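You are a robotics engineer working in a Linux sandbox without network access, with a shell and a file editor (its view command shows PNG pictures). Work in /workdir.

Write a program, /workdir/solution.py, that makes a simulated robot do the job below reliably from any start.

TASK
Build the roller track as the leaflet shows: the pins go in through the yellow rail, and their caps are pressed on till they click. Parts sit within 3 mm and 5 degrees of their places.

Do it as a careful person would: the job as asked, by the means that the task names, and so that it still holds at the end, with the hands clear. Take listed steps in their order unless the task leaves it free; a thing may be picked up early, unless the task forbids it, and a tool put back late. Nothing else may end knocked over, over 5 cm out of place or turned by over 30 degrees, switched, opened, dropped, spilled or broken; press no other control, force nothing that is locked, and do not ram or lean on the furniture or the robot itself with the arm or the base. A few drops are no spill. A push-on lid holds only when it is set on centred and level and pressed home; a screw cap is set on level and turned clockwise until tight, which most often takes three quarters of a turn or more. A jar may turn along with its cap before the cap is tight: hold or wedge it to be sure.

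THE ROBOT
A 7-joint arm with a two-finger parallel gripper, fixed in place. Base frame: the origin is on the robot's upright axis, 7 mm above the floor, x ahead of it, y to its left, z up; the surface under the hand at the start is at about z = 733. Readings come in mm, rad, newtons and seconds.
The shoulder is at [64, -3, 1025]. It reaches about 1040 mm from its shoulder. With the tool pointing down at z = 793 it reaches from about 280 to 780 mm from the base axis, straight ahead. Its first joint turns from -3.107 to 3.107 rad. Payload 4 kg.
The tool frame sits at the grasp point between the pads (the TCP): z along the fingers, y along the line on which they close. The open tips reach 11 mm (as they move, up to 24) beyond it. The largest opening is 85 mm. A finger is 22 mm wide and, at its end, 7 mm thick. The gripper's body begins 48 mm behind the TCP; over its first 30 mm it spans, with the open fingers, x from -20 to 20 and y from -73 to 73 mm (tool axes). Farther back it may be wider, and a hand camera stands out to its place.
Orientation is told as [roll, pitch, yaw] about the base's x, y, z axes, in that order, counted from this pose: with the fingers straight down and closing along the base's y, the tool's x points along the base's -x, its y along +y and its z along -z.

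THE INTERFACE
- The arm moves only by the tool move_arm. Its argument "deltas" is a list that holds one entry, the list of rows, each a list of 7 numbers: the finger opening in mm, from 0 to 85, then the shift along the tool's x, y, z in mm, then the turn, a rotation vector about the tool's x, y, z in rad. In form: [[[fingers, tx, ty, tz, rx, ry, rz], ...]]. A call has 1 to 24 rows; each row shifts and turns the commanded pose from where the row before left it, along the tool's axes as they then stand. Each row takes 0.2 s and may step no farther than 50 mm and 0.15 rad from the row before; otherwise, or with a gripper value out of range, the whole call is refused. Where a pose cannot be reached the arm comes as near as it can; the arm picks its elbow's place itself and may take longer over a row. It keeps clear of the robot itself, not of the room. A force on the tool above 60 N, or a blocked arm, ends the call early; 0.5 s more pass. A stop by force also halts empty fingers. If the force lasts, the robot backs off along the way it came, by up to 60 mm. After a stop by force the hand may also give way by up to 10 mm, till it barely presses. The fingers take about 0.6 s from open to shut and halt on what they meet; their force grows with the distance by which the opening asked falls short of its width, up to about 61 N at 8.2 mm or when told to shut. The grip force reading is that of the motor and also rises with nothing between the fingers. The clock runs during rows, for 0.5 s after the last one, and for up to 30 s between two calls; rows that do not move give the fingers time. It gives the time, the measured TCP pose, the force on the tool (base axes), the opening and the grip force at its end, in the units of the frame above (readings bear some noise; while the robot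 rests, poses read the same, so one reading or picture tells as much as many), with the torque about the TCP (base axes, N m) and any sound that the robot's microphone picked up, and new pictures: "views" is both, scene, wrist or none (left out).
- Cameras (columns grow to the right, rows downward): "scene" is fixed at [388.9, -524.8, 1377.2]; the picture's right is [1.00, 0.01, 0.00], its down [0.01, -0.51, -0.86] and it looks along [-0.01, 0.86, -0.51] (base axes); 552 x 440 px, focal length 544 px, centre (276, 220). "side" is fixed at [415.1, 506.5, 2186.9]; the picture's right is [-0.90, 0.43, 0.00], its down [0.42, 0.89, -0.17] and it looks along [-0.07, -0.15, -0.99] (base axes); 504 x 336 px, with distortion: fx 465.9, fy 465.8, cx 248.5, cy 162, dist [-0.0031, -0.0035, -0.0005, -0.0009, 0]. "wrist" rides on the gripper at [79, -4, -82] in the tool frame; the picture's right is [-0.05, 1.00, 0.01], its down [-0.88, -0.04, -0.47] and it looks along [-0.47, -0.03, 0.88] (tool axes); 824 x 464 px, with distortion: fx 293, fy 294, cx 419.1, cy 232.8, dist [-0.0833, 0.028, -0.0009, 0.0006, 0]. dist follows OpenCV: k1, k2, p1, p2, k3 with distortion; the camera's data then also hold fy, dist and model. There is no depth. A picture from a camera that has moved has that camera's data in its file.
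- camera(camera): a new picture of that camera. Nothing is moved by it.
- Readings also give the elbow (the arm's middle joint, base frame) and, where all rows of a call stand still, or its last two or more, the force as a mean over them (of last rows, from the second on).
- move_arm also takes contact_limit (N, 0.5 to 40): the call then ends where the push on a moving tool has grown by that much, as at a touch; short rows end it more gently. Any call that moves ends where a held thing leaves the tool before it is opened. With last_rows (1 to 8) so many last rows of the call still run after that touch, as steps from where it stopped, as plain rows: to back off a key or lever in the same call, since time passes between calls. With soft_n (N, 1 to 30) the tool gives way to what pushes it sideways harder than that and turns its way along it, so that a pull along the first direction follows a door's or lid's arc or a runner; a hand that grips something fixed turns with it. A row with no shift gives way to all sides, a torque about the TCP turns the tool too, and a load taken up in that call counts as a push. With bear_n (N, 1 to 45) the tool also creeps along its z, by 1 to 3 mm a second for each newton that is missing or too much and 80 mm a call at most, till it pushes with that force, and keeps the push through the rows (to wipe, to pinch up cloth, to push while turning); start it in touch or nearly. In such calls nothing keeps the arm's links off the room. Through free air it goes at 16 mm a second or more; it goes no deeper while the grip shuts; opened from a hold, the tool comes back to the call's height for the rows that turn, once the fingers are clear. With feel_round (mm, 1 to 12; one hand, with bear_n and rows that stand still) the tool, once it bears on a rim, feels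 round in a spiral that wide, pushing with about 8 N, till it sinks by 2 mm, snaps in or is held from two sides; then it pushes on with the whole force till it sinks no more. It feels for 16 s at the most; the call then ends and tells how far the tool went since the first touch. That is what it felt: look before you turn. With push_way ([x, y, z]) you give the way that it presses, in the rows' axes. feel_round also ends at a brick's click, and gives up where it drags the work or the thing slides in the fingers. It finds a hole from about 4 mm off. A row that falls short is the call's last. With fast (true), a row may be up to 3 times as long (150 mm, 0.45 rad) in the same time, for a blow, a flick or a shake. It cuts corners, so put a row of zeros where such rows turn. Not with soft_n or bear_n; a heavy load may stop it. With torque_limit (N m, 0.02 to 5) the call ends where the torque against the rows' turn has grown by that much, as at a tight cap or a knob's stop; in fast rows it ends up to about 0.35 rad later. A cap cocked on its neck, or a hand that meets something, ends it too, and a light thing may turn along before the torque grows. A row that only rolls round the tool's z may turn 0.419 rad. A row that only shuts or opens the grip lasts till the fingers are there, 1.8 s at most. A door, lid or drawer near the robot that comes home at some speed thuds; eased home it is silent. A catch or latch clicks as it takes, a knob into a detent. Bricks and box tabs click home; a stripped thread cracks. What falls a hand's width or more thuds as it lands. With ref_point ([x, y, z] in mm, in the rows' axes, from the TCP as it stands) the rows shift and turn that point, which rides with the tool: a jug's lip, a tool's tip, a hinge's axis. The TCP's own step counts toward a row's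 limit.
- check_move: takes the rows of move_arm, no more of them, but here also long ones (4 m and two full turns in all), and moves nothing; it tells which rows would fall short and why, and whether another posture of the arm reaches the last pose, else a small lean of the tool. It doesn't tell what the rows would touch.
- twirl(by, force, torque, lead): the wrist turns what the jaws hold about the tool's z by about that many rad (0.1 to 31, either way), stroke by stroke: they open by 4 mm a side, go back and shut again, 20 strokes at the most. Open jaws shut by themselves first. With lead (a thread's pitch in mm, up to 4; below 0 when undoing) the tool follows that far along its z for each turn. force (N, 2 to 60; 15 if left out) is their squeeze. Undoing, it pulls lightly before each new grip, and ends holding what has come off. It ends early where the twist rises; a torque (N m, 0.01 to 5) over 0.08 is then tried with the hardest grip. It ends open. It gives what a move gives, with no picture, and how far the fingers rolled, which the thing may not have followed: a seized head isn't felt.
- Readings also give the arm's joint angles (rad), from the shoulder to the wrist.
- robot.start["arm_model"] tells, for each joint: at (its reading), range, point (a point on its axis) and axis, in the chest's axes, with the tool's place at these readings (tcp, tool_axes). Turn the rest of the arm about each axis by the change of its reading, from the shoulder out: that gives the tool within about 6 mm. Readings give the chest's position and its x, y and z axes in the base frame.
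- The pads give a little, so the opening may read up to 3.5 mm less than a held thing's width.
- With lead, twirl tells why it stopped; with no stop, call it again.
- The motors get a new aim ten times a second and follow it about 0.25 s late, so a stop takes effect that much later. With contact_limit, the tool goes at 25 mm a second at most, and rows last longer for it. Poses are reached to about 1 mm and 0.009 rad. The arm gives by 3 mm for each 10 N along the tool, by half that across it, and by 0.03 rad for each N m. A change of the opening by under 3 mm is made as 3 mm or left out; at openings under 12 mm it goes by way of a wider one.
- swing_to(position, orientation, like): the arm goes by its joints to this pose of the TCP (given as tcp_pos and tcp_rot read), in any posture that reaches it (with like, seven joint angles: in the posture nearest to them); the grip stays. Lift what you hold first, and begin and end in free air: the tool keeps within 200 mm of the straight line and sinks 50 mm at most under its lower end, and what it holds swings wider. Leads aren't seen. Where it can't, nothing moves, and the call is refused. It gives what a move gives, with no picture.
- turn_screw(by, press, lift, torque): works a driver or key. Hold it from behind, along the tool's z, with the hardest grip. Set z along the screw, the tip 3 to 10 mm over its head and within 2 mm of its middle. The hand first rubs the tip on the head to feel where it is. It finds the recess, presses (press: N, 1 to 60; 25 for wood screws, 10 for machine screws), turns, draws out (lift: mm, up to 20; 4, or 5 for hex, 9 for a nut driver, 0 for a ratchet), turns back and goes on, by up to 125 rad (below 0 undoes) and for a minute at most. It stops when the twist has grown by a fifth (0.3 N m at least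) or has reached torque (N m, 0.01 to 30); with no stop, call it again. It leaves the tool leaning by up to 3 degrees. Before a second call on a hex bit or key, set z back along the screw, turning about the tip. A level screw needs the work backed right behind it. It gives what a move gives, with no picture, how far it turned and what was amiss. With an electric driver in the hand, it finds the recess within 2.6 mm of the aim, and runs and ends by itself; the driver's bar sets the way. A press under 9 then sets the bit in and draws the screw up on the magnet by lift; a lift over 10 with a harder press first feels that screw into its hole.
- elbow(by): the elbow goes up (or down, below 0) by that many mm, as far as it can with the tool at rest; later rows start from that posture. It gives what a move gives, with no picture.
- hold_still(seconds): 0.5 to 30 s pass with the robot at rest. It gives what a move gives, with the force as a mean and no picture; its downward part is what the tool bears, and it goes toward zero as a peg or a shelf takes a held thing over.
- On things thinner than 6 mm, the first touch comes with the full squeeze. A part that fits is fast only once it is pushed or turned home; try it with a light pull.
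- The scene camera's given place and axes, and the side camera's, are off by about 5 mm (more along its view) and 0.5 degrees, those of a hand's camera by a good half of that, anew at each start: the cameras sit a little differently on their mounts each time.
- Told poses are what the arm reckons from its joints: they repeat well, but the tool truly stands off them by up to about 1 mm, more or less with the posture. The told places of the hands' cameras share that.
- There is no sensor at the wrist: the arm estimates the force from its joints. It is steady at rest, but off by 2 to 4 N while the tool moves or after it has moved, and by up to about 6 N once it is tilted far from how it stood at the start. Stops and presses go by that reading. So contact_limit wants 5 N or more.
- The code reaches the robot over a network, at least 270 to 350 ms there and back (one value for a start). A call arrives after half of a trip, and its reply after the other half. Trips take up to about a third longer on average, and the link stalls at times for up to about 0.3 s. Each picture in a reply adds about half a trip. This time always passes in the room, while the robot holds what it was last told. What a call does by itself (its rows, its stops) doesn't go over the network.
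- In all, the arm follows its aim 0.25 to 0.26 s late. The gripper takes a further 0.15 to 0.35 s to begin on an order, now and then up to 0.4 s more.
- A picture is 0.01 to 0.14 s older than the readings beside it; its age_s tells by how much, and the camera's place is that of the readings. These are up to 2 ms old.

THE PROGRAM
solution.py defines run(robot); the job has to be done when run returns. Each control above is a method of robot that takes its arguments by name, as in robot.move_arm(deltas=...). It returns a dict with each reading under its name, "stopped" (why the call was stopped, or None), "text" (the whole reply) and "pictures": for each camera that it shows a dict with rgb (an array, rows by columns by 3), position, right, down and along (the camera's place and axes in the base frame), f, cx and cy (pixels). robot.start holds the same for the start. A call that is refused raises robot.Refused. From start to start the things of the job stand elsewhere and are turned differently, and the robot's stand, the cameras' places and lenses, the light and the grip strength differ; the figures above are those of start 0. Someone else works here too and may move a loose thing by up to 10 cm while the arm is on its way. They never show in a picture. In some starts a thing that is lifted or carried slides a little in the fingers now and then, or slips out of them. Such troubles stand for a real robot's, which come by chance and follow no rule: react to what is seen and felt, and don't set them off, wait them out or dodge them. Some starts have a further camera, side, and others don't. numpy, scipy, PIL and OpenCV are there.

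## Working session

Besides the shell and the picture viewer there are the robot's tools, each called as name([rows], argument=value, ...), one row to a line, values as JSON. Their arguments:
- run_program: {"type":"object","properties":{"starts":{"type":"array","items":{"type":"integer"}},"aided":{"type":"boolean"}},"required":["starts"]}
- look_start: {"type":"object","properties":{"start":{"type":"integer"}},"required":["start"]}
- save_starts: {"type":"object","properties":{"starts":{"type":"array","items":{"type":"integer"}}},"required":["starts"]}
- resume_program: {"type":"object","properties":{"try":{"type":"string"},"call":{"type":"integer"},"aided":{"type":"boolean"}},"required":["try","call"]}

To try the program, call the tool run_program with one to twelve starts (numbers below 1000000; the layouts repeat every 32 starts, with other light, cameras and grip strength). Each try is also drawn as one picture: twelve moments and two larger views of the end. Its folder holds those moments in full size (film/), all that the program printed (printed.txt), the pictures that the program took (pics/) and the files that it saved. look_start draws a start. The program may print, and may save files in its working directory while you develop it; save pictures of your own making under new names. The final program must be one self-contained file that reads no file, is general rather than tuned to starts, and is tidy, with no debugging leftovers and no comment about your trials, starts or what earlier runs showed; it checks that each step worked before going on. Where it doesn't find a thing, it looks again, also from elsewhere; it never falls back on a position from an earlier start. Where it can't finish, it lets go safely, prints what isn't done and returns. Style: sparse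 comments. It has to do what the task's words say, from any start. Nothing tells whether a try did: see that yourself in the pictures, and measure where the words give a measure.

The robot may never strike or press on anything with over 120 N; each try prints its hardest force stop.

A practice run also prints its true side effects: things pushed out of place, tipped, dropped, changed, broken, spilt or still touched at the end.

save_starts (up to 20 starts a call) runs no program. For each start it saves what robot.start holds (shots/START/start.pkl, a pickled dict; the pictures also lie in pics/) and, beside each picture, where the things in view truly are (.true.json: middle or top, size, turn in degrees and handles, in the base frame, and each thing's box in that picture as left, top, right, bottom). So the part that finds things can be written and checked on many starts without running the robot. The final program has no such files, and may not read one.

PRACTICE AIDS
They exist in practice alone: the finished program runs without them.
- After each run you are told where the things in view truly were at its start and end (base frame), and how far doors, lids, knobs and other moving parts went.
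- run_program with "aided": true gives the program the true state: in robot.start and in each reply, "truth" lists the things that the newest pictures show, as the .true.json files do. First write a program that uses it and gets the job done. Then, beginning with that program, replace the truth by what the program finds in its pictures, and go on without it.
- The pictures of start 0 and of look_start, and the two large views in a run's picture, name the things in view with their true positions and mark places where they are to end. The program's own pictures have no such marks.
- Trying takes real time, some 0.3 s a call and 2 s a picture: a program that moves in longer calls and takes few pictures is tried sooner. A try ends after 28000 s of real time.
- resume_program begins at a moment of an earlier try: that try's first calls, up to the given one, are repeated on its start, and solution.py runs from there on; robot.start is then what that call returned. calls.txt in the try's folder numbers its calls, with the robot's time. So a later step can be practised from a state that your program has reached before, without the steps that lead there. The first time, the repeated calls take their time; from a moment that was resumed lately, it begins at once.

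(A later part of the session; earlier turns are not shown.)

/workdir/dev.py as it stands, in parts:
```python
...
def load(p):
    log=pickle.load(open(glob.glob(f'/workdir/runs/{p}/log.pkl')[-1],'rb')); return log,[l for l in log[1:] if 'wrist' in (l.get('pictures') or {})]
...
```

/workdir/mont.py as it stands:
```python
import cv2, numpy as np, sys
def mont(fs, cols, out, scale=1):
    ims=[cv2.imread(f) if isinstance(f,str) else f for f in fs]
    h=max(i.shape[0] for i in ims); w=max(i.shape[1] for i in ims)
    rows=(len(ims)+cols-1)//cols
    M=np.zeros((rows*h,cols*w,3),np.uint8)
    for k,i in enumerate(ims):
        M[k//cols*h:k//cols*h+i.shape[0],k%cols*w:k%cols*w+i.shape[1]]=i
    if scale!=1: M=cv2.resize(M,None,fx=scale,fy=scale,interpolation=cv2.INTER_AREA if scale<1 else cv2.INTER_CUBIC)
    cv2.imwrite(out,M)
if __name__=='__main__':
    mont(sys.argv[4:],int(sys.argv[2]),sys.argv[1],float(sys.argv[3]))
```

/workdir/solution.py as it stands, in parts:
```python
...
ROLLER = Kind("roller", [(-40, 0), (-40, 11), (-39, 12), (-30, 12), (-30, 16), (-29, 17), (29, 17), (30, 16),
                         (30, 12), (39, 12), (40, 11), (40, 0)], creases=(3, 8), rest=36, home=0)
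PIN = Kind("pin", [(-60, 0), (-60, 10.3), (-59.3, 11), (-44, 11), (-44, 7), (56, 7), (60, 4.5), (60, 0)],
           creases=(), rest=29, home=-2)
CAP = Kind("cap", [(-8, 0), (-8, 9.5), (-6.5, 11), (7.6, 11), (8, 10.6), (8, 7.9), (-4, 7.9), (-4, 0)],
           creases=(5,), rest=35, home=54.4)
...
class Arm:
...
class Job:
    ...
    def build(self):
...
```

run_program(starts=[33,44,73,15,25,4], aided=true)

```text
start 33: the program ran to its end; ended at 809 s after 434 calls; force stops 0; side effects: none; picture: runs/021_start33/film.png
truly, at the start (base frame, mm): roller middle [684.0, -14.0, 782.0], turned 58.0 degrees; axle pin middle [290.0, 399.0, 775.0], turned -65.0 degrees; roller middle [716.0, 36.0, 782.0], turned 147.0 degrees; axle pin middle [331.0, 428.0, 775.0], turned -46.0 degrees; roller middle [749.0, 86.0, 782.0], turned 147.0 degrees; axle pin middle [372.0, 457.0, 775.0], turned -65.0 degrees; roller middle [782.0, 137.0, 782.0], turned -124.0 degrees; axle pin middle [414.0, 485.0, 775.0], turned -46.0 degrees; axle cap middle [418.0, 283.0, 781.0], turned -84.0 degrees; axle cap middle [448.0, 317.0, 781.0], turned -134.0 degrees; axle cap middle [479.0, 351.0, 781.0], turned -138.0 degrees; axle cap middle [509.0, 385.0, 781.0], turned 158.0 degrees
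truly, at the end (base frame, mm): roller middle [670.0, 274.0, 791.0], turned 41.0 degrees; axle pin middle [672.0, 272.0, 791.0], turned -139.0 degrees; roller middle [629.0, 239.0, 791.0], turned -139.0 degrees; axle pin middle [631.0, 236.0, 791.0], turned -139.0 degrees; roller middle [588.0, 203.0, 791.0], turned -139.0 degrees; axle pin middle [590.0, 201.0, 791.0], turned -139.0 degrees; roller middle [548.0, 167.0, 791.0], turned 41.0 degrees; axle pin middle [550.0, 165.0, 791.0], turned 41.0 degrees; axle cap middle [636.0, 314.0, 791.0], turned 41.0 degrees; axle cap middle [595.0, 278.0, 791.0], turned -139.0 degrees; axle cap middle [554.0, 242.0, 791.0], turned 43.0 degrees; axle cap middle [513.0, 206.0, 791.0], turned -139.0 degrees; cap board middle [463.0, 334.0, 761.0], turned -42.0 degrees; roller board middle [732.0, 60.0, 761.0], turned -33.0 degrees; leaflet middle [815.0, 434.0, 874.0], turned -40.0 degrees; pin board middle [347.0, 449.0, 759.0], turned -55.0 degrees
The track is built: four rollers, four pins, and four caps that clicked.
calls 435 pics 95 time 808.8 cpu 27

start 44: the program ran to its end; ended at 1266 s after 658 calls; force stops 0; side effects: none; picture: runs/021_start44/film.png
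truly, at the start (base frame, mm): roller middle [540.0, 110.0, 770.0], turned -136.0 degrees; axle pin middle [171.0, 475.0, 764.0], turned -85.0 degrees; roller middle [584.0, 150.0, 770.0], turned -137.0 degrees; axle pin middle [204.0, 513.0, 764.0], turned -52.0 degrees; roller middle [628.0, 190.0, 770.0], turned -135.0 degrees; axle pin middle [250.0, 541.0, 764.0], turned -160.0 degrees; roller middle [672.0, 231.0, 770.0], turned -136.0 degrees; axle pin middle [270.0, 587.0, 764.0], turned 2.0 degrees; axle cap middle [300.0, 297.0, 770.0], turned -149.0 degrees; axle cap middle [325.0, 335.0, 770.0], turned -125.0 degrees; axle cap middle [350.0, 373.0, 770.0], turned -125.0 degrees; axle cap middle [375.0, 411.0, 770.0], turned 4.0 degrees; roller board middle [606.0, 170.0, 750.0], turned -47.0 degrees; cap board middle [337.0, 354.0, 750.0], turned -33.0 degrees
truly, at the end (base frame, mm): roller middle [507.0, 347.0, 779.0], turned -140.0 degrees; axle pin middle [509.0, 344.0, 780.0], turned -140.0 degrees; roller middle [466.0, 312.0, 779.0], turned -140.0 degrees; axle pin middle [468.0, 309.0, 780.0], turned -140.0 degrees; roller middle [424.0, 277.0, 779.0], turned -140.0 degrees; axle pin middle [426.0, 275.0, 780.0], turned -140.0 degrees; roller middle [383.0, 242.0, 779.0], turned -140.0 degrees; axle pin middle [385.0, 240.0, 780.0], turned -140.0 degrees; axle cap middle [474.0, 386.0, 780.0], turned 40.0 degrees; axle cap middle [433.0, 351.0, 780.0], turned 40.0 degrees; axle cap middle [391.0, 317.0, 780.0], turned 40.0 degrees; axle cap middle [350.0, 282.0, 780.0], turned -140.0 degrees; cap board middle [332.0, 351.0, 750.0], turned -33.0 degrees; roller board middle [606.0, 170.0, 750.0], turned -48.0 degrees; pin board middle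 [215.0, 537.0, 748.0], turned -41.0 degrees; leaflet middle [737.0, 476.0, 879.0], turned -59.0 degrees
Setback: the cap did not click
Setback: the cap did not click
Setback: the cap has turned in the fingers
Setback: the hand has no room with the part held like this
Setback: the hand has no room with the part held like this
The track is built: four rollers, four pins, and four caps that clicked.
calls 659 pics 115 time 1265.3 cpu 30

start 73: the program ran to its end; ended at 855 s after 478 calls; force stops 0; side effects: none; picture: runs/021_start73/film.png
truly, at the start (base frame, mm): roller middle [729.0, 63.0, 775.0], turned -146.0 degrees; axle pin middle [389.0, 453.0, 768.0], turned -54.0 degrees; roller middle [778.0, 97.0, 775.0], turned 40.0 degrees; axle pin middle [432.0, 478.0, 768.0], turned -64.0 degrees; roller middle [827.0, 130.0, 775.0], turned -146.0 degrees; axle pin middle [474.0, 504.0, 768.0], turned -54.0 degrees; roller middle [877.0, 163.0, 775.0], turned 36.0 degrees; axle pin middle [517.0, 529.0, 768.0], turned -64.0 degrees; axle cap middle [489.0, 320.0, 772.0], turned -26.0 degrees; axle cap middle [529.0, 353.0, 772.0], turned -16.0 degrees; axle cap middle [569.0, 386.0, 772.0], turned -86.0 degrees; axle cap middle [609.0, 419.0, 772.0], turned -76.0 degrees
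truly, at the end (base frame, mm): roller middle [677.0, 280.0, 783.0], turned 40.0 degrees; axle pin middle [679.0, 278.0, 784.0], turned -139.0 degrees; roller middle [635.0, 246.0, 783.0], turned 41.0 degrees; axle pin middle [637.0, 244.0, 784.0], turned -140.0 degrees; roller middle [595.0, 211.0, 783.0], turned 40.0 degrees; axle pin middle [597.0, 208.0, 784.0], turned -140.0 degrees; roller middle [554.0, 176.0, 783.0], turned 41.0 degrees; axle pin middle [556.0, 173.0, 784.0], turned 41.0 degrees; axle cap middle [643.0, 319.0, 784.0], turned 41.0 degrees; axle cap middle [602.0, 285.0, 784.0], turned 41.0 degrees; axle cap middle [562.0, 250.0, 784.0], turned 41.0 degrees; axle cap middle [521.0, 215.0, 784.0], turned 42.0 degrees; cap board middle [550.0, 370.0, 753.0], turned -51.0 degrees; roller board middle [802.0, 113.0, 754.0], turned -56.0 degrees; pin board middle [449.0, 497.0, 752.0], turned -59.0 degrees; leaflet middle [916.0, 437.0, 876.0], turned -51.0 degrees
The track is built: four rollers, four pins, and four caps that clicked.
calls 479 pics 95 time 854.4 cpu 29

start 15: the program ran to its end; ended at 1089 s after 552 calls; force stops 0; side effects: none; picture: runs/021_start15/film.png
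truly, at the start (base frame, mm): roller middle [647.0, 109.0, 775.0], turned 150.0 degrees; axle pin middle [149.0, 570.0, 760.0], turned 114.0 degrees; roller middle [679.0, 159.0, 775.0], turned 57.0 degrees; axle pin middle [220.0, 584.0, 768.0], turned -68.0 degrees; roller middle [711.0, 209.0, 775.0], turned -123.0 degrees; axle pin middle [265.0, 604.0, 768.0], turned -68.0 degrees; roller middle [743.0, 259.0, 775.0], turned 57.0 degrees; axle pin middle [311.0, 625.0, 768.0], turned -68.0 degrees; axle cap middle [205.0, 394.0, 773.0], turned 13.0 degrees; axle cap middle [255.0, 405.0, 773.0], turned 13.0 degrees; axle cap middle [305.0, 416.0, 773.0], turned -100.0 degrees; axle cap middle [355.0, 427.0, 773.0], turned 13.0 degrees; cap board middle [280.0, 411.0, 754.0], turned -77.0 degrees; pin board middle [240.0, 601.0, 752.0], turned -66.0 degrees
truly, at the end (base frame, mm): roller middle [507.0, 405.0, 783.0], turned 47.0 degrees; axle pin middle [399.0, 286.0, 784.0], turned 47.0 degrees; roller middle [470.0, 365.0, 783.0], turned -133.0 degrees; axle pin middle [509.0, 402.0, 784.0], turned 47.0 degrees; roller middle [433.0, 327.0, 783.0], turned 46.0 degrees; axle pin middle [472.0, 363.0, 784.0], turned -133.0 degrees; roller middle [396.0, 288.0, 783.0], turned 47.0 degrees; axle pin middle [435.0, 325.0, 784.0], turned 46.0 degrees; axle cap middle [470.0, 440.0, 784.0], turned 47.0 degrees; axle cap middle [433.0, 401.0, 784.0], turned 47.0 degrees; axle cap middle [396.0, 362.0, 784.0], turned 49.0 degrees; axle cap middle [359.0, 323.0, 784.0], turned 47.0 degrees; cap board middle [283.0, 406.0, 754.0], turned -75.0 degrees; leaflet middle [644.0, 590.0, 867.0], turned -62.0 degrees; pin board middle [235.0, 598.0, 752.0], turned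 -67.0 degrees; roller board middle [695.0, 184.0, 754.0], turned -33.0 degrees
Setback: the pin does not go in
Setback: the pin does not go in
Setback: the fingers met something beside the pin
Setback: the fingers met something beside the pin
The track is built: four rollers, four pins, and four caps that clicked.
calls 553 pics 122 time 1089.1 cpu 69

start 25: the program ran to its end; ended at 815 s after 447 calls; force stops 0; side effects: none; picture: runs/021_start25/film.png
truly, at the start (base frame, mm): roller middle [601.0, 130.0, 774.0], turned 135.0 degrees; axle pin middle [241.0, 507.0, 760.0], turned 133.0 degrees; roller middle [645.0, 172.0, 774.0], turned -139.0 degrees; axle pin middle [298.0, 548.0, 767.0], turned -30.0 degrees; roller middle [689.0, 214.0, 774.0], turned 44.0 degrees; axle pin middle [334.0, 585.0, 767.0], turned -63.0 degrees; roller middle [733.0, 257.0, 774.0], turned 135.0 degrees; axle pin middle [370.0, 621.0, 767.0], turned -53.0 degrees; axle cap middle [373.0, 417.0, 773.0], turned 135.0 degrees; axle cap middle [409.0, 453.0, 773.0], turned 149.0 degrees; axle cap middle [446.0, 490.0, 773.0], turned 135.0 degrees; axle cap middle [482.0, 527.0, 773.0], turned 135.0 degrees; cap board middle [428.0, 472.0, 753.0], turned -45.0 degrees; roller board middle [667.0, 193.0, 753.0], turned -46.0 degrees; pin board middle [310.0, 572.0, 751.0], turned -45.0 degrees
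truly, at the end (base frame, mm): roller middle [552.0, 377.0, 783.0], turned -133.0 degrees; axle pin middle [554.0, 375.0, 784.0], turned 47.0 degrees; roller middle [514.0, 337.0, 783.0], turned -133.0 degrees; axle pin middle [516.0, 335.0, 784.0], turned -133.0 degrees; roller middle [476.0, 297.0, 783.0], turned -133.0 degrees; axle pin middle [479.0, 295.0, 784.0], turned -133.0 degrees; roller middle [438.0, 257.0, 783.0], turned 47.0 degrees; axle pin middle [440.0, 255.0, 784.0], turned 47.0 degrees; axle cap middle [514.0, 414.0, 784.0], turned 47.0 degrees; axle cap middle [476.0, 374.0, 784.0], turned 47.0 degrees; axle cap middle [438.0, 333.0, 784.0], turned 47.0 degrees; axle cap middle [399.0, 294.0, 784.0], turned 47.0 degrees; cap board middle [428.0, 472.0, 753.0], turned -45.0 degrees; roller board middle [668.0, 194.0, 753.0], turned -46.0 degrees; pin board middle [309.0, 572.0, 751.0], turned -45.0 degrees; leaflet middle [780.0, 463.0, 863.0], turned -43.0 degrees
The track is built: four rollers, four pins, and four caps that clicked.
calls 448 pics 95 time 814.3 cpu 36

start 4: the program ran to its end; ended at 996 s after 517 calls; force stops 0; side effects: none; picture: runs/021_start4/film.png
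truly, at the start (base frame, mm): roller middle [210.0, 417.0, 781.0], turned 50.0 degrees; axle pin middle [627.0, 161.0, 774.0], turned -62.0 degrees; roller middle [250.0, 460.0, 781.0], turned 50.0 degrees; axle pin middle [671.0, 184.0, 774.0], turned -62.0 degrees; roller middle [291.0, 503.0, 781.0], turned 50.0 degrees; axle pin middle [715.0, 207.0, 774.0], turned -62.0 degrees; roller middle [332.0, 545.0, 781.0], turned 50.0 degrees; axle pin middle [759.0, 230.0, 774.0], turned -62.0 degrees; axle cap middle [350.0, 336.0, 781.0], turned -113.0 degrees; axle cap middle [369.0, 378.0, 781.0], turned -113.0 degrees; axle cap middle [387.0, 419.0, 781.0], turned -113.0 degrees; axle cap middle [406.0, 461.0, 781.0], turned -113.0 degrees; cap board middle [378.0, 398.0, 761.0], turned -24.0 degrees; pin board middle [690.0, 202.0, 759.0], turned -62.0 degrees
truly, at the end (base frame, mm): roller middle [551.0, 352.0, 790.0], turned 47.0 degrees; axle pin middle [553.0, 350.0, 790.0], turned 47.0 degrees; roller middle [514.0, 313.0, 790.0], turned -133.0 degrees; axle pin middle [516.0, 311.0, 790.0], turned -133.0 degrees; roller middle [477.0, 275.0, 790.0], turned 47.0 degrees; axle pin middle [479.0, 273.0, 790.0], turned 47.0 degrees; roller middle [441.0, 235.0, 790.0], turned -133.0 degrees; axle pin middle [443.0, 233.0, 790.0], turned 47.0 degrees; axle cap middle [514.0, 387.0, 790.0], turned 47.0 degrees; axle cap middle [477.0, 348.0, 790.0], turned 47.0 degrees; axle cap middle [440.0, 310.0, 790.0], turned 47.0 degrees; axle cap middle [404.0, 270.0, 790.0], turned 47.0 degrees; cap board middle [377.0, 397.0, 761.0], turned -24.0 degrees; pin board middle [689.0, 202.0, 759.0], turned -62.0 degrees; roller board middle [270.0, 481.0, 761.0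], turned -44.0 degrees; leaflet middle [704.0, 564.0, 873.0], turned -42.0 degrees
The track is built: four rollers, four pins, and four caps that clicked.
calls 518 pics 95 time 995.6 cpu 22
```

```bash
cd /workdir && grep -n -B28 -A12 "SETBACK the cap did not click" runs/021_start44/notes.txt | cut -c1-200 | head -120
```

```text
98-#314 rock 10 cmd 3.70 now [0.76 -2.1 -1.0] gap 2.31 [-33.4 -0.31 14.7] 20.50 
99-#317 rock 11 cmd 3.50 now [-0.80 -3.2 0.07] gap 1.16 [32.4 2.7 -7.0] 20.90 SNAP
100-#321 home cap 3 [0.22 -0.65 0.00] 0.98
101-#328 seen cap [322.4 337.0 769.7] (<324,335,769.2 y147 s0 @0.87 err[1.0 -0.00 -0.79]> <349,373,769.3 y147 s-0 @0.86 err[0.75 0.64 -0.66]> <374,412,769.5 y143 s2 @0.84 err[0.96 -0.04 -0.49]>)
102-#330 pick cap <324,335,769.3 y147 s0 @0.88 err[1.1 -0.02 -0.72]> 0.91
103-#330 grasp [147.4 0.00 -0.41] 0
104-#333 grip 21.30 21.16 60.70 [0.35 0.33 -0.62] [-1.8 0.76 2.6]
105-#338 hold cap [0.01 0.33 0.60] [0.00 -0.04] 0.90
106-#344 rests [0.02 -0.45 -2.3] [-2.5 1.7 3.9]
107-#345 level [-0.18 -0.85 -2.2] [-1.9 -1.5 5.2]
108-#348 rock 0 cmd 0.70 now [0.71 -0.35 0.59] gap 3.83 [-15.6 0.47 8.0] 20.50 
109-#351 rock 1 cmd 1.70 now [-0.78 -1.8 0.84] gap 2.37 [11.5 1.3 -0.95] 20.50 
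110-#354 rock 2 cmd 3.20 now [0.55 -3.4 0.93] gap 0.62 [-14.0 2.6 7.9] 20.50 
111-#357 rock 3 cmd 4.80 now [-0.71 -3.6 0.92] gap 0.48 [12.6 3.2 -2.6] 20.50 
112-#360 rock 4 cmd 5.00 now [0.48 -3.6 0.55] gap 0.46 [-17.2 2.7 7.3] 20.50 
113-#363 rock 5 cmd 5.00 now [-0.71 -3.5 0.85] gap 0.52 [17.0 4.3 -5.2] 20.50 
114-#366 rock 6 cmd 4.90 now [0.65 -3.6 0.53] gap 0.43 [-20.9 3.9 9.5] 20.50 
115-#369 rock 7 cmd 5.00 now [-0.63 -3.7 0.76] gap 0.38 [22.1 3.6 -7.9] 20.50 
116-#372 rock 8 cmd 5.10 now [0.59 -3.6 0.39] gap 0.46 [-27.5 3.9 10.3] 20.50 
117-#375 rock 9 cmd 5.00 now [-0.70 -3.6 0.70] gap 0.41 [25.9 4.9 -9.5] 20.50 
118-#378 rock 10 cmd 5.00 now [0.63 -3.7 0.14] gap 0.31 [-29.7 4.4 9.8] 20.50 
119-#381 rock 11 cmd 5.10 now [-0.80 -4.0 0.59] gap 0.08 [27.4 6.0 -11.1] 20.50 
120-#384 rock 12 cmd 5.40 now [0.63 -4.1 0.21] gap -0.08 [-30.0 6.1 10.2] 20.50 
121-#387 rock 13 cmd 5.50 now [-0.69 -4.3 0.73] gap -0.27 [27.3 5.6 -12.1] 20.50 
122-#390 rock 14 cmd 5.70 now [0.43 -4.3 -0.03] gap -0.25 [-30.9 7.1 7.7] 20.50 
123-#393 rock 15 cmd 5.70 now [-0.54 -4.3 0.67] gap -0.30 [28.9 5.1 -13.5] 20.50 
124-#396 rock 16 cmd 5.70 now [0.48 -4.6 0.11] gap -0.62 [-29.5 5.1 7.9] 20.50 
125-#399 rock 17 cmd 6.00 now [-0.46 -4.6 0.86] gap -0.54 [30.8 3.5 -15.2] 20.50 
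126:#401 SETBACK the cap did not click
127-#406   !! press_cap>push_pin_home stopped in row 13: the force on the tool changed by as much  
128-#406 pushed 0.04 [-0.66 0.30 1.1]
129-#411 hold cap [0.10 1.1 1.8] [0.00 -0.02] 0.80
130-#416 rests [0.28 -0.75 -1.1] [-2.0 -1.0 4.4]
131-#417 level [0.05 -0.76 -0.67] [-2.2 -0.19 4.2]
132-#420 rock 0 cmd 0.70 now [0.99 -0.75 0.13] gap 3.53 [-13.3 1.2 3.6] 20.50 
133-#423 rock 1 cmd 2.20 now [-0.53 -2.5 1.1] gap 1.67 [12.0 1.1 -6.6] 20.50 
134-#426 rock 2 cmd 3.90 now [0.62 -4.1 0.47] gap 0.06 [-14.9 2.9 3.5] 20.50 
135-#429 rock 3 cmd 5.50 now [-0.34 -4.8 0.95] gap -0.69 [14.7 2.1 -8.3] 20.90 SNAP
136-#433 home cap 2 [0.18 -0.67 0.00] 0.91
137-#440 seen cap [348.4 375.0 769.7] (<349,372,769.2 y147 s1 @0.74 err[0.96 0.31 -0.81]> <374,411,768.6 y322 s-2 @0.70 err[-0.72 -0.63 -1.4]>)
138-#442 pick cap <349,372,769.2 y147 s1 @0.73 err[0.98 0.31 -0.83]> 0.75
139-#442 grasp [-33.1 0.00 1.4] 0
140-#445 grip 21.30 21.16 60.70 [-0.15 0.07 -0.26] [-1.9 -0.21 -1.4]
141-#451 hold cap [-0.13 0.23 0.03] [0.00 0.00] 0.32
142-#455 rests [-0.02 0.37 -2.9] [-0.54 1.9 1.1]
143-#456 level [-0.11 0.21 -3.4] [-1.2 1.3 0.39]
144:#459 SETBACK the cap did not click
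145-#464   !! press_cap>push_pin_home stopped in row 13: the force on the tool changed by as much  
146-#464 pushed -0.01 [-1.9 -1.4 -1.1]
147-#469 hold cap [-0.12 0.01 0.00] [0.00 0.00] 0.28
148-#469 SETBACK the cap has turned in the fingers
149-#478 put back <350,373,768.4 y147 s0 @0.00>
150-#487 seen cap [349.0 372.2 769.2] (<351,373,770.6 y56 s-72 @0.90 err[-1.3 0.51 1.6]> <374,411,769.0 y144 s2 @0.74 err[0.46 0.35 -1.00]>)
151-#489 pick cap <351,374,769.6 y237 s72 @0.81 err[0.93 -0.50 0.58]> 0.77
152-#489 grasp [-19.9 0.00 28.0] 0
153-#493 grip 20.90 21.16 60.90 [-0.44 -0.04 -0.20] [-0.43 0.60 -0.72]
154-#495 SETBACK the hand has no room with the part held like this
155-#500 put back <349,373,773.3 y147 s21 @0.00 err[-4.9 0.55 -1.7]>
156-#509 seen cap [349.0 372.2 769.2] (<345,370,773.2 y310 s-75 @0.86 err[-0.86 -0.22 2.2]> <367,410,769.4 y147 s-0 @0.72 err[-0.12 0.38 -0.64]>)
```

```bash
cd /workdir && for s in 33 44 73 15 25 4; do echo "== $s"; grep SNAP runs/021_start$s/notes.txt | cut -c1-120; done; grep -h home runs/021_start33/notes.txt | cut -c1-100
```

```text
== 33
#291 rock 2 cmd 3.30 now [0.81 -2.9 0.14] gap 1.76 [-17.7 2.5 6.8] 21.20 SNAP
#334 rock 4 cmd 4.30 now [0.49 -3.9 0.41] gap 0.87 [-17.7 3.4 7.5] 21.20 SNAP
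#379 rock 3 cmd 4.70 now [-0.81 -4.2 0.67] gap 0.78 [16.8 0.25 -3.9] 21.20 SNAP
#423 rock 4 cmd 4.70 now [0.22 -4.5 0.24] gap 0.86 [-16.6 3.5 8.1] 21.20 SNAP
== 44
#317 rock 11 cmd 3.50 now [-0.80 -3.2 0.07] gap 1.16 [32.4 2.7 -7.0] 20.90 SNAP
#429 rock 3 cmd 5.50 now [-0.34 -4.8 0.95] gap -0.69 [14.7 2.1 -8.3] 20.90 SNAP
#605 rock 16 cmd 5.10 now [0.29 -3.8 2.3] gap 0.12 [-35.5 -3.8 8.4] 20.90 SNAP
#646 rock 4 cmd 5.20 now [-0.01 -4.7 -0.07] gap -0.30 [-16.9 2.3 7.1] 21.70 SNAP
== 73
#302 rock 6 cmd 5.00 now [0.58 -5.2 0.79] gap -0.40 [-24.6 3.5 9.2] 20.80 SNAP
#345 rock 4 cmd 4.50 now [0.20 -4.3 0.47] gap 0.27 [-19.1 2.2 9.8] 21.20 SNAP
#411 rock 12 cmd 4.50 now [0.65 -4.7 0.45] gap -0.29 [-27.8 3.4 12.9] 20.80 SNAP
#467 rock 8 cmd 4.10 now [0.46 -3.5 -0.01] gap 0.75 [-30.7 4.4 11.8] 21.20 SNAP
== 15
#409 rock 4 cmd 3.50 now [0.60 -2.9 0.08] gap 1.67 [-19.1 3.3 9.1] 21.10 SNAP
#453 rock 4 cmd 5.70 now [0.39 -4.4 0.37] gap 0.34 [-16.6 1.7 4.5] 20.80 SNAP
#502 rock 5 cmd 4.20 now [-1.5 -3.5 1.1] gap 1.22 [13.6 2.5 -4.7] 20.80 SNAP
#541 rock 3 cmd 4.90 now [-0.97 -3.9 0.68] gap 0.35 [10.7 2.2 -3.6] 21.10 SNAP
== 25
#308 rock 4 cmd 5.30 now [0.66 -4.3 0.39] gap 0.72 [-16.6 1.2 6.9] 21.80 SNAP
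#348 rock 4 cmd 5.20 now [0.31 -3.9 0.43] gap 0.98 [-16.5 1.3 7.3] 21.80 SNAP
#393 rock 4 cmd 5.50 now [0.37 -4.6 0.77] gap 0.52 [-14.7 2.6 6.8] 21.80 SNAP
#436 rock 5 cmd 4.60 now [-1.1 -3.7 1.0] gap 1.33 [18.2 0.90 -4.5] 21.80 SNAP
== 4
#336 rock 15 cmd 4.30 now [-1.1 -4.2 0.96] gap 0.69 [34.4 1.9 -11.0] 20.90 SNAP
#383 rock 6 cmd 5.80 now [0.55 -4.4 0.23] gap 0.29 [-23.7 1.9 7.5] 20.90 SNAP
#430 rock 5 cmd 4.60 now [-1.3 -3.9 0.65] gap 1.22 [16.5 0.99 -6.0] 20.90 SNAP
#506 rock 16 cmd 4.20 now [1.1 -4.1 0.56] gap 0.12 [-29.5 2.0 8.8] 20.50 SNAP
#50 home roller 3 [-0.04 0.50 0.00] 0.85
#75 home roller 2 [-0.13 -0.71 0.00] 0.70
#98 home roller 1 [0.26 -0.80 0.00] 0.73
#120 home roller 0 [0.09 -0.39 0.00] 0.73
#125 home roller 3 [-0.12 -0.25 0.00] 0.78
#125 home roller 2 [-0.01 -0.19 0.00] 0.69
#125 home roller 1 [0.20 -0.18 0.00] 0.63
#125 home roller 0 [0.57 0.46 0.00] 0.68
#189   !! insert_pin>push_pin_home stopped in row 10: the force on the tool changed by as much  
#220   !! insert_pin>push_pin_home stopped in row 13: the force on the tool changed by as much  
#251   !! insert_pin>push_pin_home stopped in row 13: the force on the tool changed by as much  
#258 home pin 3 [0.58 -0.10 0.00] 0.69
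#258 home roller 3 [0.40 0.92 0.00] 0.80
#258 home pin 2 [0.19 0.07 0.00] 0.67
#258 home roller 2 [0.19 1.0 0.00] 0.74
#258 home pin 1 [-0.06 0.08 0.00] 0.80
#258 home roller 1 [-0.05 1.00 0.00] 0.73
#258 home pin 0 [0.05 0.00 0.00] 0.71
#258 home roller 0 [0.30 0.90 0.00] 0.75
#295 home cap 3 [-0.15 -0.76 0.00] 0.97
#338 home cap 2 [-0.14 0.07 0.00] 0.94
#383 home cap 1 [-0.09 -0.71 0.00] 0.97
#427 home cap 0 [0.24 -0.91 0.00] 0.98
#432 home cap 3 [0.72 -0.06 0.00] 0.95
#432 home roller 3 [0.17 0.64 0.00] 0.81
#432 home cap 2 [0.27 0.20 0.00] 0.95
#432 home roller 2 [0.02 0.95 0.00] 0.72
#432 home cap 1 [-0.12 0.07 0.00] 0.96
#432 home roller 1 [-0.01 0.68 0.00] 0.73
#432 home cap 0 [0.02 -0.14 0.00] 0.95
#432 home roller 0 [0.32 0.60 0.00] 0.75
```

```bash
cd /workdir && head -40 x2.py; cat show.py; cat pv.py; sed -n 1,60p dev.py; sed -n 340,350p runs/021_start44/calls.txt | cut -c1-150; ls runs/021_start44; du -sh runs; df -h . | tail -1
```

```text
def run(robot):
    arm=Arm(robot)
    np.set_printoptions(suppress=True,precision=2)
    b0=heading(arm.tcp-arm.shoulder)
    for radius,b in ((400,b0),(380,b0+.5),(330,b0+.8)):
        place,axes=arm.from_polar(np.r_[radius,b,max(arm.tcp[2],TOLD_TABLE+320),-np.pi/2,0,0,0])
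        try:
            L=robot.swing_to(position=place.tolist(),orientation=rpy_of(axes).tolist(),like=[b,.25,0,1.5,0,1.4,1.57])
            print('ok',radius,np.array(L['joint angles']),np.array(L['tcp_pos'])-place,L['time'],L['stopped']); break
        except robot.Refused as e: print('refused',radius,e)
from dev import *
p=sys.argv[1]; log,_=load(p)
a,b=int(sys.argv[2]),int(sys.argv[3])
for i in range(a,min(b+1,len(log))):
    l=log[i]; n,k=l['_call']; k=dict(k); d=k.pop('deltas',None)
    print(i,l['_tag'][-32:],'t%.1f'%l['time'],len(d[0]) if d else n,k,np.array(l['tcp_pos']),np.array(l['tcp_rot']),'F',np.array(l['contact_force']),'w',l['gripper_width'],(l['stopped'] or '')[:50])
from dev import *
# pv.py out cols scale run:idx,idx run:idx
ims=[]
for a in sys.argv[4:]:
    p,ii=a.split(':'); log,_=load(p)
    for i in map(int,ii.split(',')):
        j=i
        while 'wrist' not in (log[j].get('pictures') or {}): j-=1
        im=np.ascontiguousarray(np.asarray(log[j]['pictures']['wrist']['rgb'])[...,::-1]).astype(np.uint8)
        cv2.putText(im,f'{p} #{j}',(5,22),0,.7,(0,255,0),2); ims.append(im)
mont(ims,int(sys.argv[2]),sys.argv[1],float(sys.argv[3]))
import glob, pickle, json, os, sys, time
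import numpy as np, cv2
np.set_printoptions(suppress=True,precision=2,linewidth=200)
for _f in sorted(glob.glob('/workdir/src/*.py')): exec(compile(open(_f).read(),_f,'exec'))
from mont import mont
def bgr(v): return np.clip(v.rgb[...,::-1],0,255).astype(np.uint8).copy()
def draw(v,items,k=2,crop=None,mask=False):
    im=bgr(v)
    if mask:
        im=(255*(im/255.)**.6).astype(np.uint8)
    im=cv2.resize(im,None,fx=k,fy=k,interpolation=cv2.INTER_CUBIC)
    if mask:
        cs,_=cv2.findContours(cv2.resize(1-v.free,None,fx=k,fy=k,interpolation=cv2.INTER_NEAREST),cv2.RETR_LIST,cv2.CHAIN_APPROX_NONE); cv2.drawContours(im,cs,-1,(255,0,255),1)
    for model,x in items:
        P,T,ok=model(x,v,True); uv=v.project(P); ok=ok&v.sees(uv)
        for q in uv[ok]: cv2.circle(im,tuple((((q+.5)*k-.5)*16).round().astype(int)),14,(0,255,0),-1,cv2.LINE_AA,4)
    if crop is not None:
        c,h,w=crop; c=np.array(c)*k
        im=cv2.getRectSubPix(im,(int(2*w*k),int(2*h*k)),(float(round(c[0]))-.5,float(round(c[1]))-.5))
    return im
def load(p):
    log=pickle.load(open(glob.glob(f'/workdir/runs/{p}/log.pkl')[-1],'rb')); return log,[l for l in log[1:] if 'wrist' in (l.get('pictures') or {})]
def truth(log):
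    T={}
    for l in log:
        for t in l.get('truth',[]): T[t['name'],tuple(t['centre'])]=t
    return list(T.values())
NAMES={'roller':'roller','pin':'axle pin','cap':'axle cap'}
def dataset():
    cal=pickle.load(open('/workdir/cal.pkl','rb'))
    for p,x in cal.items():
        log,R=load(p); yield p,log,[View(r,mount=x[5:]) for r in R],Frame(x)
def calib(p):
    log,_=load(p)
    f=f'/workdir/runs/{p}/cal.npy'
    if not os.path.exists(f):
        V=[View(l) for l in log[1:] if 'find_frame' in l['_tag'] and 'wrist' in (l.get('pictures') or {})][-7:]
        fr=spot_frames(V[0],V[0].tcp,300)[0]
        x=np.r_[fit_edges(frame_model(),V[:1],fr.x,(10,10,15,.08,0),shade=rail_shade)[0],np.zeros(6)]
        for _ in range(2): x,s=fit_edges(frame_model(),V,x,(5,5,8,.03,.04,3,3,3,.006,.006,.006),shade=rail_shade)
        np.save(f,x)
    x=np.load(f); return log,Frame(x),x[5:]
import re
KINDS={'roller':ROLLER,'pin':PIN,'cap':CAP}
def looks(p):
    log,fr,m=calib(p)
    for line in open(f'/workdir/runs/{p}/notes.txt'):
        g=re.match(r'#(\d+) seen (\w+) \[([^\]]*)\]',line)
        if g:
            i=int(g[1]); R=[l for l in log[1:i+1] if 'wrist' in (l.get('pictures') or {})][-3:]
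            T={tuple(t['centre']):t for r in R for t in r.get('truth',[]) if t['name']==NAMES[g[2]]}
            yield i,KINDS[g[2]],np.array(g[3].split(),float),[View(r,mount=m) for r in R],fr,list(T.values())
340 664.7 s move_arm
341 666.1 s move_arm
342 667.3 s move_arm
343 669.4 s move_arm
344 671.4 s move_arm
345 674.3 s move_arm
346 676.0 s move_arm
347 677.5 s move_arm
348 679.0 s move_arm
349 681.1 s move_arm
350 682.6 s move_arm
calls.txt
film
film.png
log.pkl
notes.txt
pics
printed.txt
solution.py
3.3G	runs
/dev/vda        252G  4.9G   77G   6% /
```

```bash
cd /workdir && sed -n 156,215p runs/021_start44/notes.txt | cut -c1-190
```

```text
#509 seen cap [349.0 372.2 769.2] (<345,370,773.2 y310 s-75 @0.86 err[-0.86 -0.22 2.2]> <367,410,769.4 y147 s-0 @0.72 err[-0.12 0.38 -0.64]>)
#511 pick cap <346,369,772.0 y129 s75 @0.80 err[0.45 0.22 0.98]> 0.75
#511 grasp [-19.9 0.00 28.0] 0
#517 grip 20.90 21.16 60.80 [-0.09 0.28 0.66] [-1.9 -0.28 1.2]
#519 SETBACK the hand has no room with the part held like this
#525   !! put_back stopped in row 6: the force on the tool changed by as much a 
#525 put back <349,372,773.3 y147 s14 @0.00 err[-0.89 0.18 -0.69]>
#534 seen cap [349.0 372.2 769.2] (<342,371,768.6 y327 s0 @0.73 err[-0.69 -0.48 -1.4]> <367,409,769.3 y147 s-0 @0.74 err[0.09 -0.40 -0.72]>)
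#536 pick cap <342,371,768.8 y147 s-0 @0.66 err[0.57 0.36 -1.2]> 0.75
#536 grasp [-32.9 0.00 -0.19] 0
#541 grip 21.30 21.16 60.80 [-0.10 -0.11 -0.07] [-1.2 -1.2 0.97]
#547 hold cap [-0.23 1.3 -0.28] [-0.00 -0.06] 0.78
#553 rests [0.36 -0.00 -1.0] [-3.0 0.29 5.6]
#554 level [0.42 -1.0 -1.6] [-3.5 1.4 7.4]
#557 rock 0 cmd 0.70 now [0.64 -0.62 0.52] gap 3.40 [-17.3 3.6 6.1] 20.50 
#560 rock 1 cmd 2.00 now [-1.3 -2.1 0.83] gap 1.89 [11.3 1.3 -4.0] 20.50 
#563 rock 2 cmd 3.50 now [0.32 -1.8 0.57] gap 2.15 [-18.4 2.2 5.8] 20.50 
#566 rock 3 cmd 3.20 now [-1.4 -2.1 0.45] gap 1.90 [11.2 3.3 -4.0] 20.50 
#569 rock 4 cmd 3.50 now [0.61 -2.0 0.71] gap 1.94 [-20.7 4.7 5.9] 20.50 
#572 rock 5 cmd 3.40 now [-1.3 -2.0 0.71] gap 1.94 [14.9 2.5 -6.1] 20.50 
#575 rock 6 cmd 3.40 now [0.38 -2.1 0.68] gap 1.82 [-24.9 4.5 6.5] 20.50 
#578 rock 7 cmd 3.50 now [-1.4 -1.9 0.94] gap 2.08 [19.9 4.4 -8.7] 20.50 
#581 rock 8 cmd 3.30 now [0.49 -2.1 0.79] gap 1.88 [-29.2 4.3 9.2] 20.50 
#584 rock 9 cmd 3.50 now [-1.5 -2.4 1.2] gap 1.59 [23.9 5.1 -10.6] 20.50 
#587 rock 10 cmd 3.80 now [0.48 -2.3 0.83] gap 1.68 [-31.8 2.2 9.4] 20.50 
#590 rock 11 cmd 3.70 now [-1.4 -2.6 1.7] gap 1.30 [28.9 4.1 -10.1] 20.50 
#593 rock 12 cmd 4.00 now [0.34 -2.4 1.1] gap 1.57 [-33.3 2.3 10.2] 20.50 
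#596 rock 13 cmd 3.80 now [-1.3 -3.0 2.4] gap 0.94 [34.0 5.3 -14.1] 20.50 
#599 rock 14 cmd 4.40 now [0.28 -2.8 1.6] gap 1.11 [-34.1 0.54 8.4] 20.50 
#602 rock 15 cmd 4.20 now [-1.4 -3.7 3.2] gap 0.18 [37.0 4.3 -16.5] 20.90 
#605 rock 16 cmd 5.10 now [0.29 -3.8 2.3] gap 0.12 [-35.5 -3.8 8.4] 20.90 SNAP
#609 home cap 1 [-0.05 -0.12 0.00] 0.97
#616 seen cap [372.4 413.0 769.7] (<367,409,769.6 y148 s0 @0.87 err[0.52 -0.22 -0.40]>)
#618 pick cap <367,410,769.7 y148 s1 @0.88 err[0.60 -0.25 -0.35]> 0.94
#618 grasp [147.8 0.00 -0.63] 0
#621 grip 21.30 21.16 61.00 [0.00 -0.52 -0.22] [-2.0 0.08 1.3]
#626 hold cap [-0.10 0.18 -0.01] [-0.00 -0.00] 0.87
#630 rests [0.26 -0.66 -0.36] [-0.07 0.49 8.0]
#631 level [0.51 -0.50 -0.24] [-3.0 -0.36 7.2]
#634 rock 0 cmd 0.70 now [0.26 -0.31 0.16] gap 4.22 [-13.4 1.5 6.6] 21.30 
#637 rock 1 cmd 1.70 now [-1.1 -1.8 0.50] gap 2.70 [8.2 0.26 -3.3] 21.30 
#640 rock 2 cmd 3.20 now [0.04 -3.0 0.31] gap 1.46 [-15.4 0.64 5.4] 21.30 
#643 rock 3 cmd 4.40 now [-1.1 -3.8 0.77] gap 0.55 [10.4 2.0 -2.9] 21.30 
#646 rock 4 cmd 5.20 now [-0.01 -4.7 -0.07] gap -0.30 [-16.9 2.3 7.1] 21.70 SNAP
#650 home cap 0 [-0.22 -0.70 0.00] 0.93
#653   !! inspect>view_from>travel>raise_elbow None {'out of reach, approached as far as the arm can': 'row 1'}
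#656 home cap 3 [0.47 -0.38 0.00] 0.81
#656 home roller 3 [-0.08 0.67 0.00] 0.81
#656 home cap 2 [0.26 -0.60 0.00] 0.96
#656 home roller 2 [0.21 0.38 0.00] 0.75
#656 home cap 1 [-0.04 -0.48 0.00] 0.93
#656 home roller 1 [0.01 1.0 0.00] 0.73
#656 home cap 0 [-0.28 -0.89 0.00] 0.89
#656 home roller 0 [0.07 0.45 0.00] 0.77
```

```bash
cd /workdir && python3 pv.py v/a.png 2 1 021_start44:442,451,469,487 && python3 - <<'E'
from dev import *
log,_=load('021_start44')
for i in (330,338,411,440,442,451,469,487,536,547):
    print(i,[(t['centre'],t.get('tilt'),t.get('turned',t.get('turn'))) for t in log[i].get('truth',[]) if t['name']=='axle cap'])
print(log[451]['truth'][0])
for i in range(442,452): print(i,log[i]['_tag'],log[i]['tcp_pos'],log[i]['contact_force'],log[i]['gripper_width'],log[i].get('heard'))
E
```

```text
330 [([474.0, 386.0, 780.0], 90, None), ([325.0, 334.0, 770.0], 90, None), ([350.0, 373.0, 770.0], 90, None), ([375.0, 411.0, 770.0], 94, None)]
338 [([474.0, 386.0, 780.0], 90, None), ([419.0, 366.0, 804.0], 90, None), ([350.0, 372.0, 770.0], 90, None), ([375.0, 411.0, 770.0], 94, None)]
411 [([474.0, 386.0, 780.0], 90, None), ([419.0, 367.0, 806.0], 90, None), ([350.0, 372.0, 770.0], 90, None), ([375.0, 411.0, 770.0], 94, None)]
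440 [([474.0, 386.0, 780.0], 90, None), ([433.0, 351.0, 780.0], 90, None), ([350.0, 372.0, 770.0], 90, None), ([375.0, 411.0, 770.0], 94, None)]
442 [([474.0, 386.0, 780.0], 90, None), ([433.0, 351.0, 780.0], 90, None), ([350.0, 372.0, 770.0], 90, None), ([375.0, 411.0, 770.0], 94, None)]
451 [([474.0, 386.0, 780.0], 90, None), ([433.0, 351.0, 780.0], 90, None), ([379.0, 331.0, 852.0], 174, None), ([375.0, 411.0, 770.0], 94, None)]
469 [([474.0, 386.0, 780.0], 90, None), ([433.0, 351.0, 780.0], 90, None), ([380.0, 332.0, 852.0], 174, None), ([375.0, 411.0, 770.0], 94, None)]
487 [([474.0, 386.0, 780.0], 90, None), ([433.0, 351.0, 780.0], 90, None), ([352.0, 374.0, 769.0], 161, None), ([375.0, 411.0, 770.0], 94, None)]
536 [([474.0, 386.0, 780.0], 90, None), ([433.0, 351.0, 780.0], 90, None), ([343.0, 371.0, 770.0], 90, None), ([367.0, 409.0, 770.0], 90, None)]
547 [([474.0, 386.0, 780.0], 90, None), ([433.0, 351.0, 780.0], 90, None), ([379.0, 331.0, 805.0], 85, None), ([367.0, 409.0, 770.0], 90, None)]
{'name': 'roller', 'centre': [507.0, 347.0, 779.0], 'size': [33.0, 33.0, 77.0], 'yaw': -140.0, 'tilt': 90, 'foot_top_z': [760.0, 798.0]}
442 pick>travel>go [355.7, 368.3, 839.9] [-3.4, -0.8, 0.3] 45.2 None
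443 pick>close_on>settle>go [355.1, 368.5, 814.5] [-1.7, -1.1, 0.4] 29.3 None
444 pick>close_on [354.8, 368.2, 790.2] [-1.4, -0.2, 0.7] 29.3 None
445 pick>close_on>jaws [355.0, 368.4, 789.7] [-1.8, -0.3, -1.8] 21.3 None
446 pick>go [354.9, 368.5, 802.3] [-2.4, 0.0, -1.7] 21.3 None
447 pick>go [355.6, 368.0, 840.2] [-1.5, 0.1, -0.3] 21.3 None
448 press_cap>travel>rise>go [356.2, 367.5, 844.4] [-0.3, -0.3, 0.2] 21.3 None
449 press_cap>travel [373.2, 338.1, 844.2] [-2.6, -0.8, 0.3] 19.4 None
450 press_cap>travel [374.5, 335.9, 843.8] [-2.5, -0.7, 1.4] 19.4 None
451 press_cap>travel>go [374.5, 335.5, 824.5] [-1.0, 0.7, 0.6] 19.4 None
```

View /workdir/v/a.png

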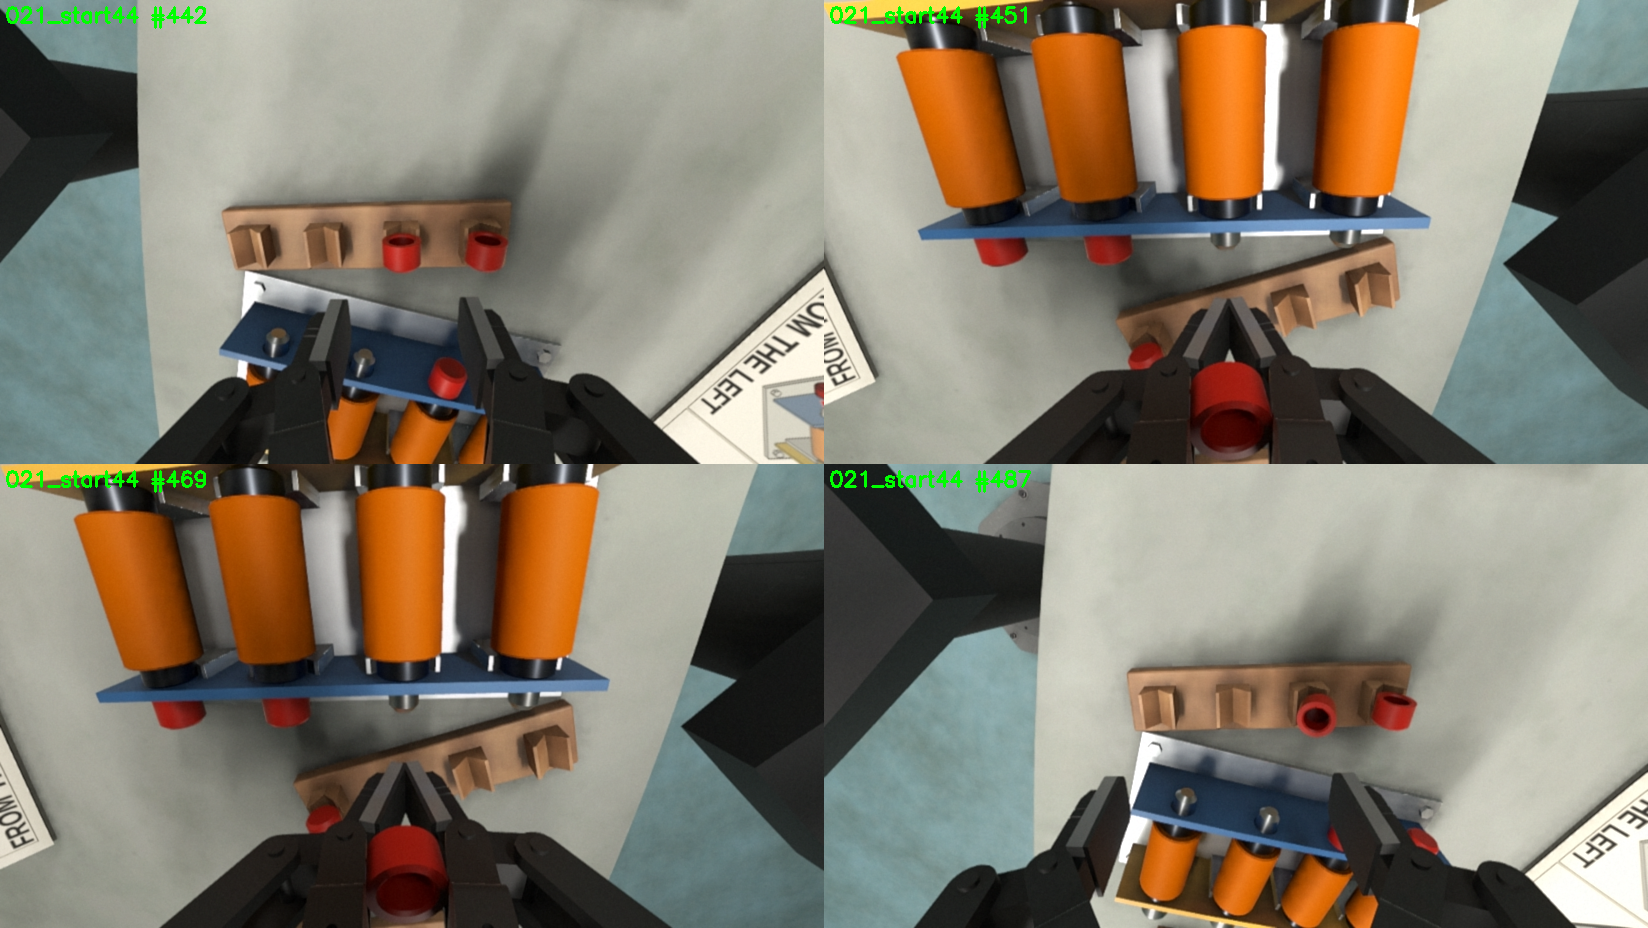

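```bash
cd /workdir && python3 - <<'E'
from dev import *
ims=[]
for s in (0,3,7,12,20,105):
    st=pickle.load(open(f'shots/{s}/start.pkl','rb'))
    T=[t for t in json.load(open(f'shots/{s}/pics/000_scene.true.json'))['things'] if t['name']=='leaflet']
    if not T: continue
    b=T[0]['box'] if 'box' in T[0] else [v for k,v in T[0].items() if 'box' in k][0]
    im=np.asarray(st['pictures']['scene']['rgb'])[...,::-1].astype(np.uint8)
    c=((b[0]+b[2])/2,(b[1]+b[3])/2)
    ims.append(cv2.resize(cv2.getRectSubPix(np.ascontiguousarray(im),(200,140),c),None,fx=2.6,fy=2.6,interpolation=cv2.INTER_CUBIC))
mont(ims,3,'v/a.png',1)
E
cat > state.py <<'E'
# state.py RUN N... : replays a run offline with its own solution.py, dumps the job state after call N
import sys,pickle,numpy as np,os,types
run=sys.argv[1]; Ns=sorted(map(int,sys.argv[2:]))
log=pickle.load(open(f'/workdir/runs/{run}/log.pkl','rb'))
src=open(f'/workdir/runs/{run}/solution.py').read().split('import pickle, traceback')[0]
G={'note':lambda *a:None}; exec(compile(src,'sol','exec'),G)
class P(pickle.Pickler):
    def persistent_id(s,o):
        if isinstance(o,Fake): return ('robot',)
        t=type(o).__name__
        if t=='Kind': return ('kind',o.name)
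        if t in('Job','Arm','Frame','Part','Leaflet','View'): return ('obj',t,o.__dict__)
class Fake:
    class Refused(Exception): pass
    start=log[0]; n=0
    def __getattr__(s,name):
        if name.startswith('__'): raise AttributeError
        def f(**k):
            if s.n in Ns:
                fr=sys._getframe(); L={}
                while fr:
                    if fr.f_code.co_name in('press_cap','insert_pin','lay_roller'): L={a:b for a,b in fr.f_locals.items() if a in('index','frame','up')}
                    fr=fr.f_back
                P(open(f'/workdir/runs/{run}/state{s.n}.pkl','wb')).dump((job,L,AIM[0]))
                if s.n==Ns[-1]: sys.exit()
            s.n+=1; assert log[s.n]['_call'][0]==name,(s.n,name)
            AIM[0]=(job.arm.aim.copy(),job.arm.aim_axes.copy(),job.arm.opening)
            return log[s.n]
        return f
AIM=[None]
job=G['Job'](Fake()); job.build()
E
cat > resume.py <<'E'
def restore(robot,path):
    class U(pickle.Unpickler):
        def persistent_load(s,i):
            if i[0]=='robot': return robot
            if i[0]=='kind': return {'roller':ROLLER,'pin':PIN,'cap':CAP}[i[1]]
            o=object.__new__(globals()[i[1]])
            if i[1]=='Job': o.__dict__.update(Job(types.SimpleNamespace(start=FIRST)).__dict__)
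            if i[1]=='Arm': o.__dict__.update(Arm(types.SimpleNamespace(start=FIRST)).__dict__)
            o.__dict__.update(i[2]); return o
    import types
    FIRST=pickle.load(open('/workdir/shots/0/start.pkl','rb'))
    job,L,aim=U(open(path,'rb')).load()
    job.arm.aim,job.arm.aim_axes,job.arm.opening=aim; job.arm.last=robot.start
    return job,L
def state_for(robot):
    import glob
    for f in glob.glob('/workdir/runs/*/state*.pkl'):
        job,L=restore(robot,f)
        n=int(f.split('state')[-1][:-4]); line=open(f.rsplit('/',1)[0]+'/calls.txt').read().split('\n')[n-1]
        if abs(float(line.split()[1])-robot.start['time'])<1.5 and np.linalg.norm(job.arm.aim-job.arm.tcp)<12:
            print('state',f); return job,L
    raise Exception('no state %s'%robot.start['time'])
E
grep -n "level" runs/021_start44/notes.txt runs/021_start4/notes.txt runs/021_start73/notes.txt | cut -c1-60; grep "hold cap" runs/021_start4/notes.txt runs/021_start73/notes.txt
```

```text
runs/021_start44/notes.txt:87:#281 level [-0.07 -0.63 -1.7] 
runs/021_start44/notes.txt:107:#345 level [-0.18 -0.85 -2.2]
runs/021_start44/notes.txt:131:#417 level [0.05 -0.76 -0.67]
runs/021_start44/notes.txt:143:#456 level [-0.11 0.21 -3.4] 
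runs/021_start44/notes.txt:169:#554 level [0.42 -1.0 -1.6] [
runs/021_start44/notes.txt:194:#631 level [0.51 -0.50 -0.24]
runs/021_start4/notes.txt:90:#289 level [0.22 0.10 -0.74] [-
runs/021_start4/notes.txt:114:#362 level [0.17 -0.11 -0.47] 
runs/021_start4/notes.txt:129:#412 level [0.43 0.21 -0.41] [
runs/021_start4/notes.txt:143:#456 level [-0.22 -0.61 -0.07]
runs/021_start73/notes.txt:86:#282 level [0.29 -0.10 -0.71] 
runs/021_start73/notes.txt:101:#330 level [0.18 -0.32 -0.28]
runs/021_start73/notes.txt:114:#373 level [0.04 -0.42 -0.24]
runs/021_start73/notes.txt:135:#440 level [0.21 -0.71 -0.56]
runs/021_start4/notes.txt:#284 hold cap [-0.13 0.08 -0.00] [-0.00 0.00] 0.82
runs/021_start4/notes.txt:#357 hold cap [-0.07 -0.37 0.07] [-0.00 -0.00] 0.76
runs/021_start4/notes.txt:#406 hold cap [0.08 0.11 0.01] [-0.00 0.00] 0.82
runs/021_start4/notes.txt:#451 hold cap [-0.24 -0.65 1.9] [-0.00 -0.02] 0.87
runs/021_start73/notes.txt:#277 hold cap [0.08 -0.35 0.11] [-0.00 -0.00] 0.77
runs/021_start73/notes.txt:#323 hold cap [0.08 -0.22 0.03] [0.00 0.00] 0.75
runs/021_start73/notes.txt:#366 hold cap [0.15 -0.14 0.04] [-0.00 -0.00] 0.92
runs/021_start73/notes.txt:#433 hold cap [-0.11 0.67 -0.79] [-0.00 0.03] 0.87
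```

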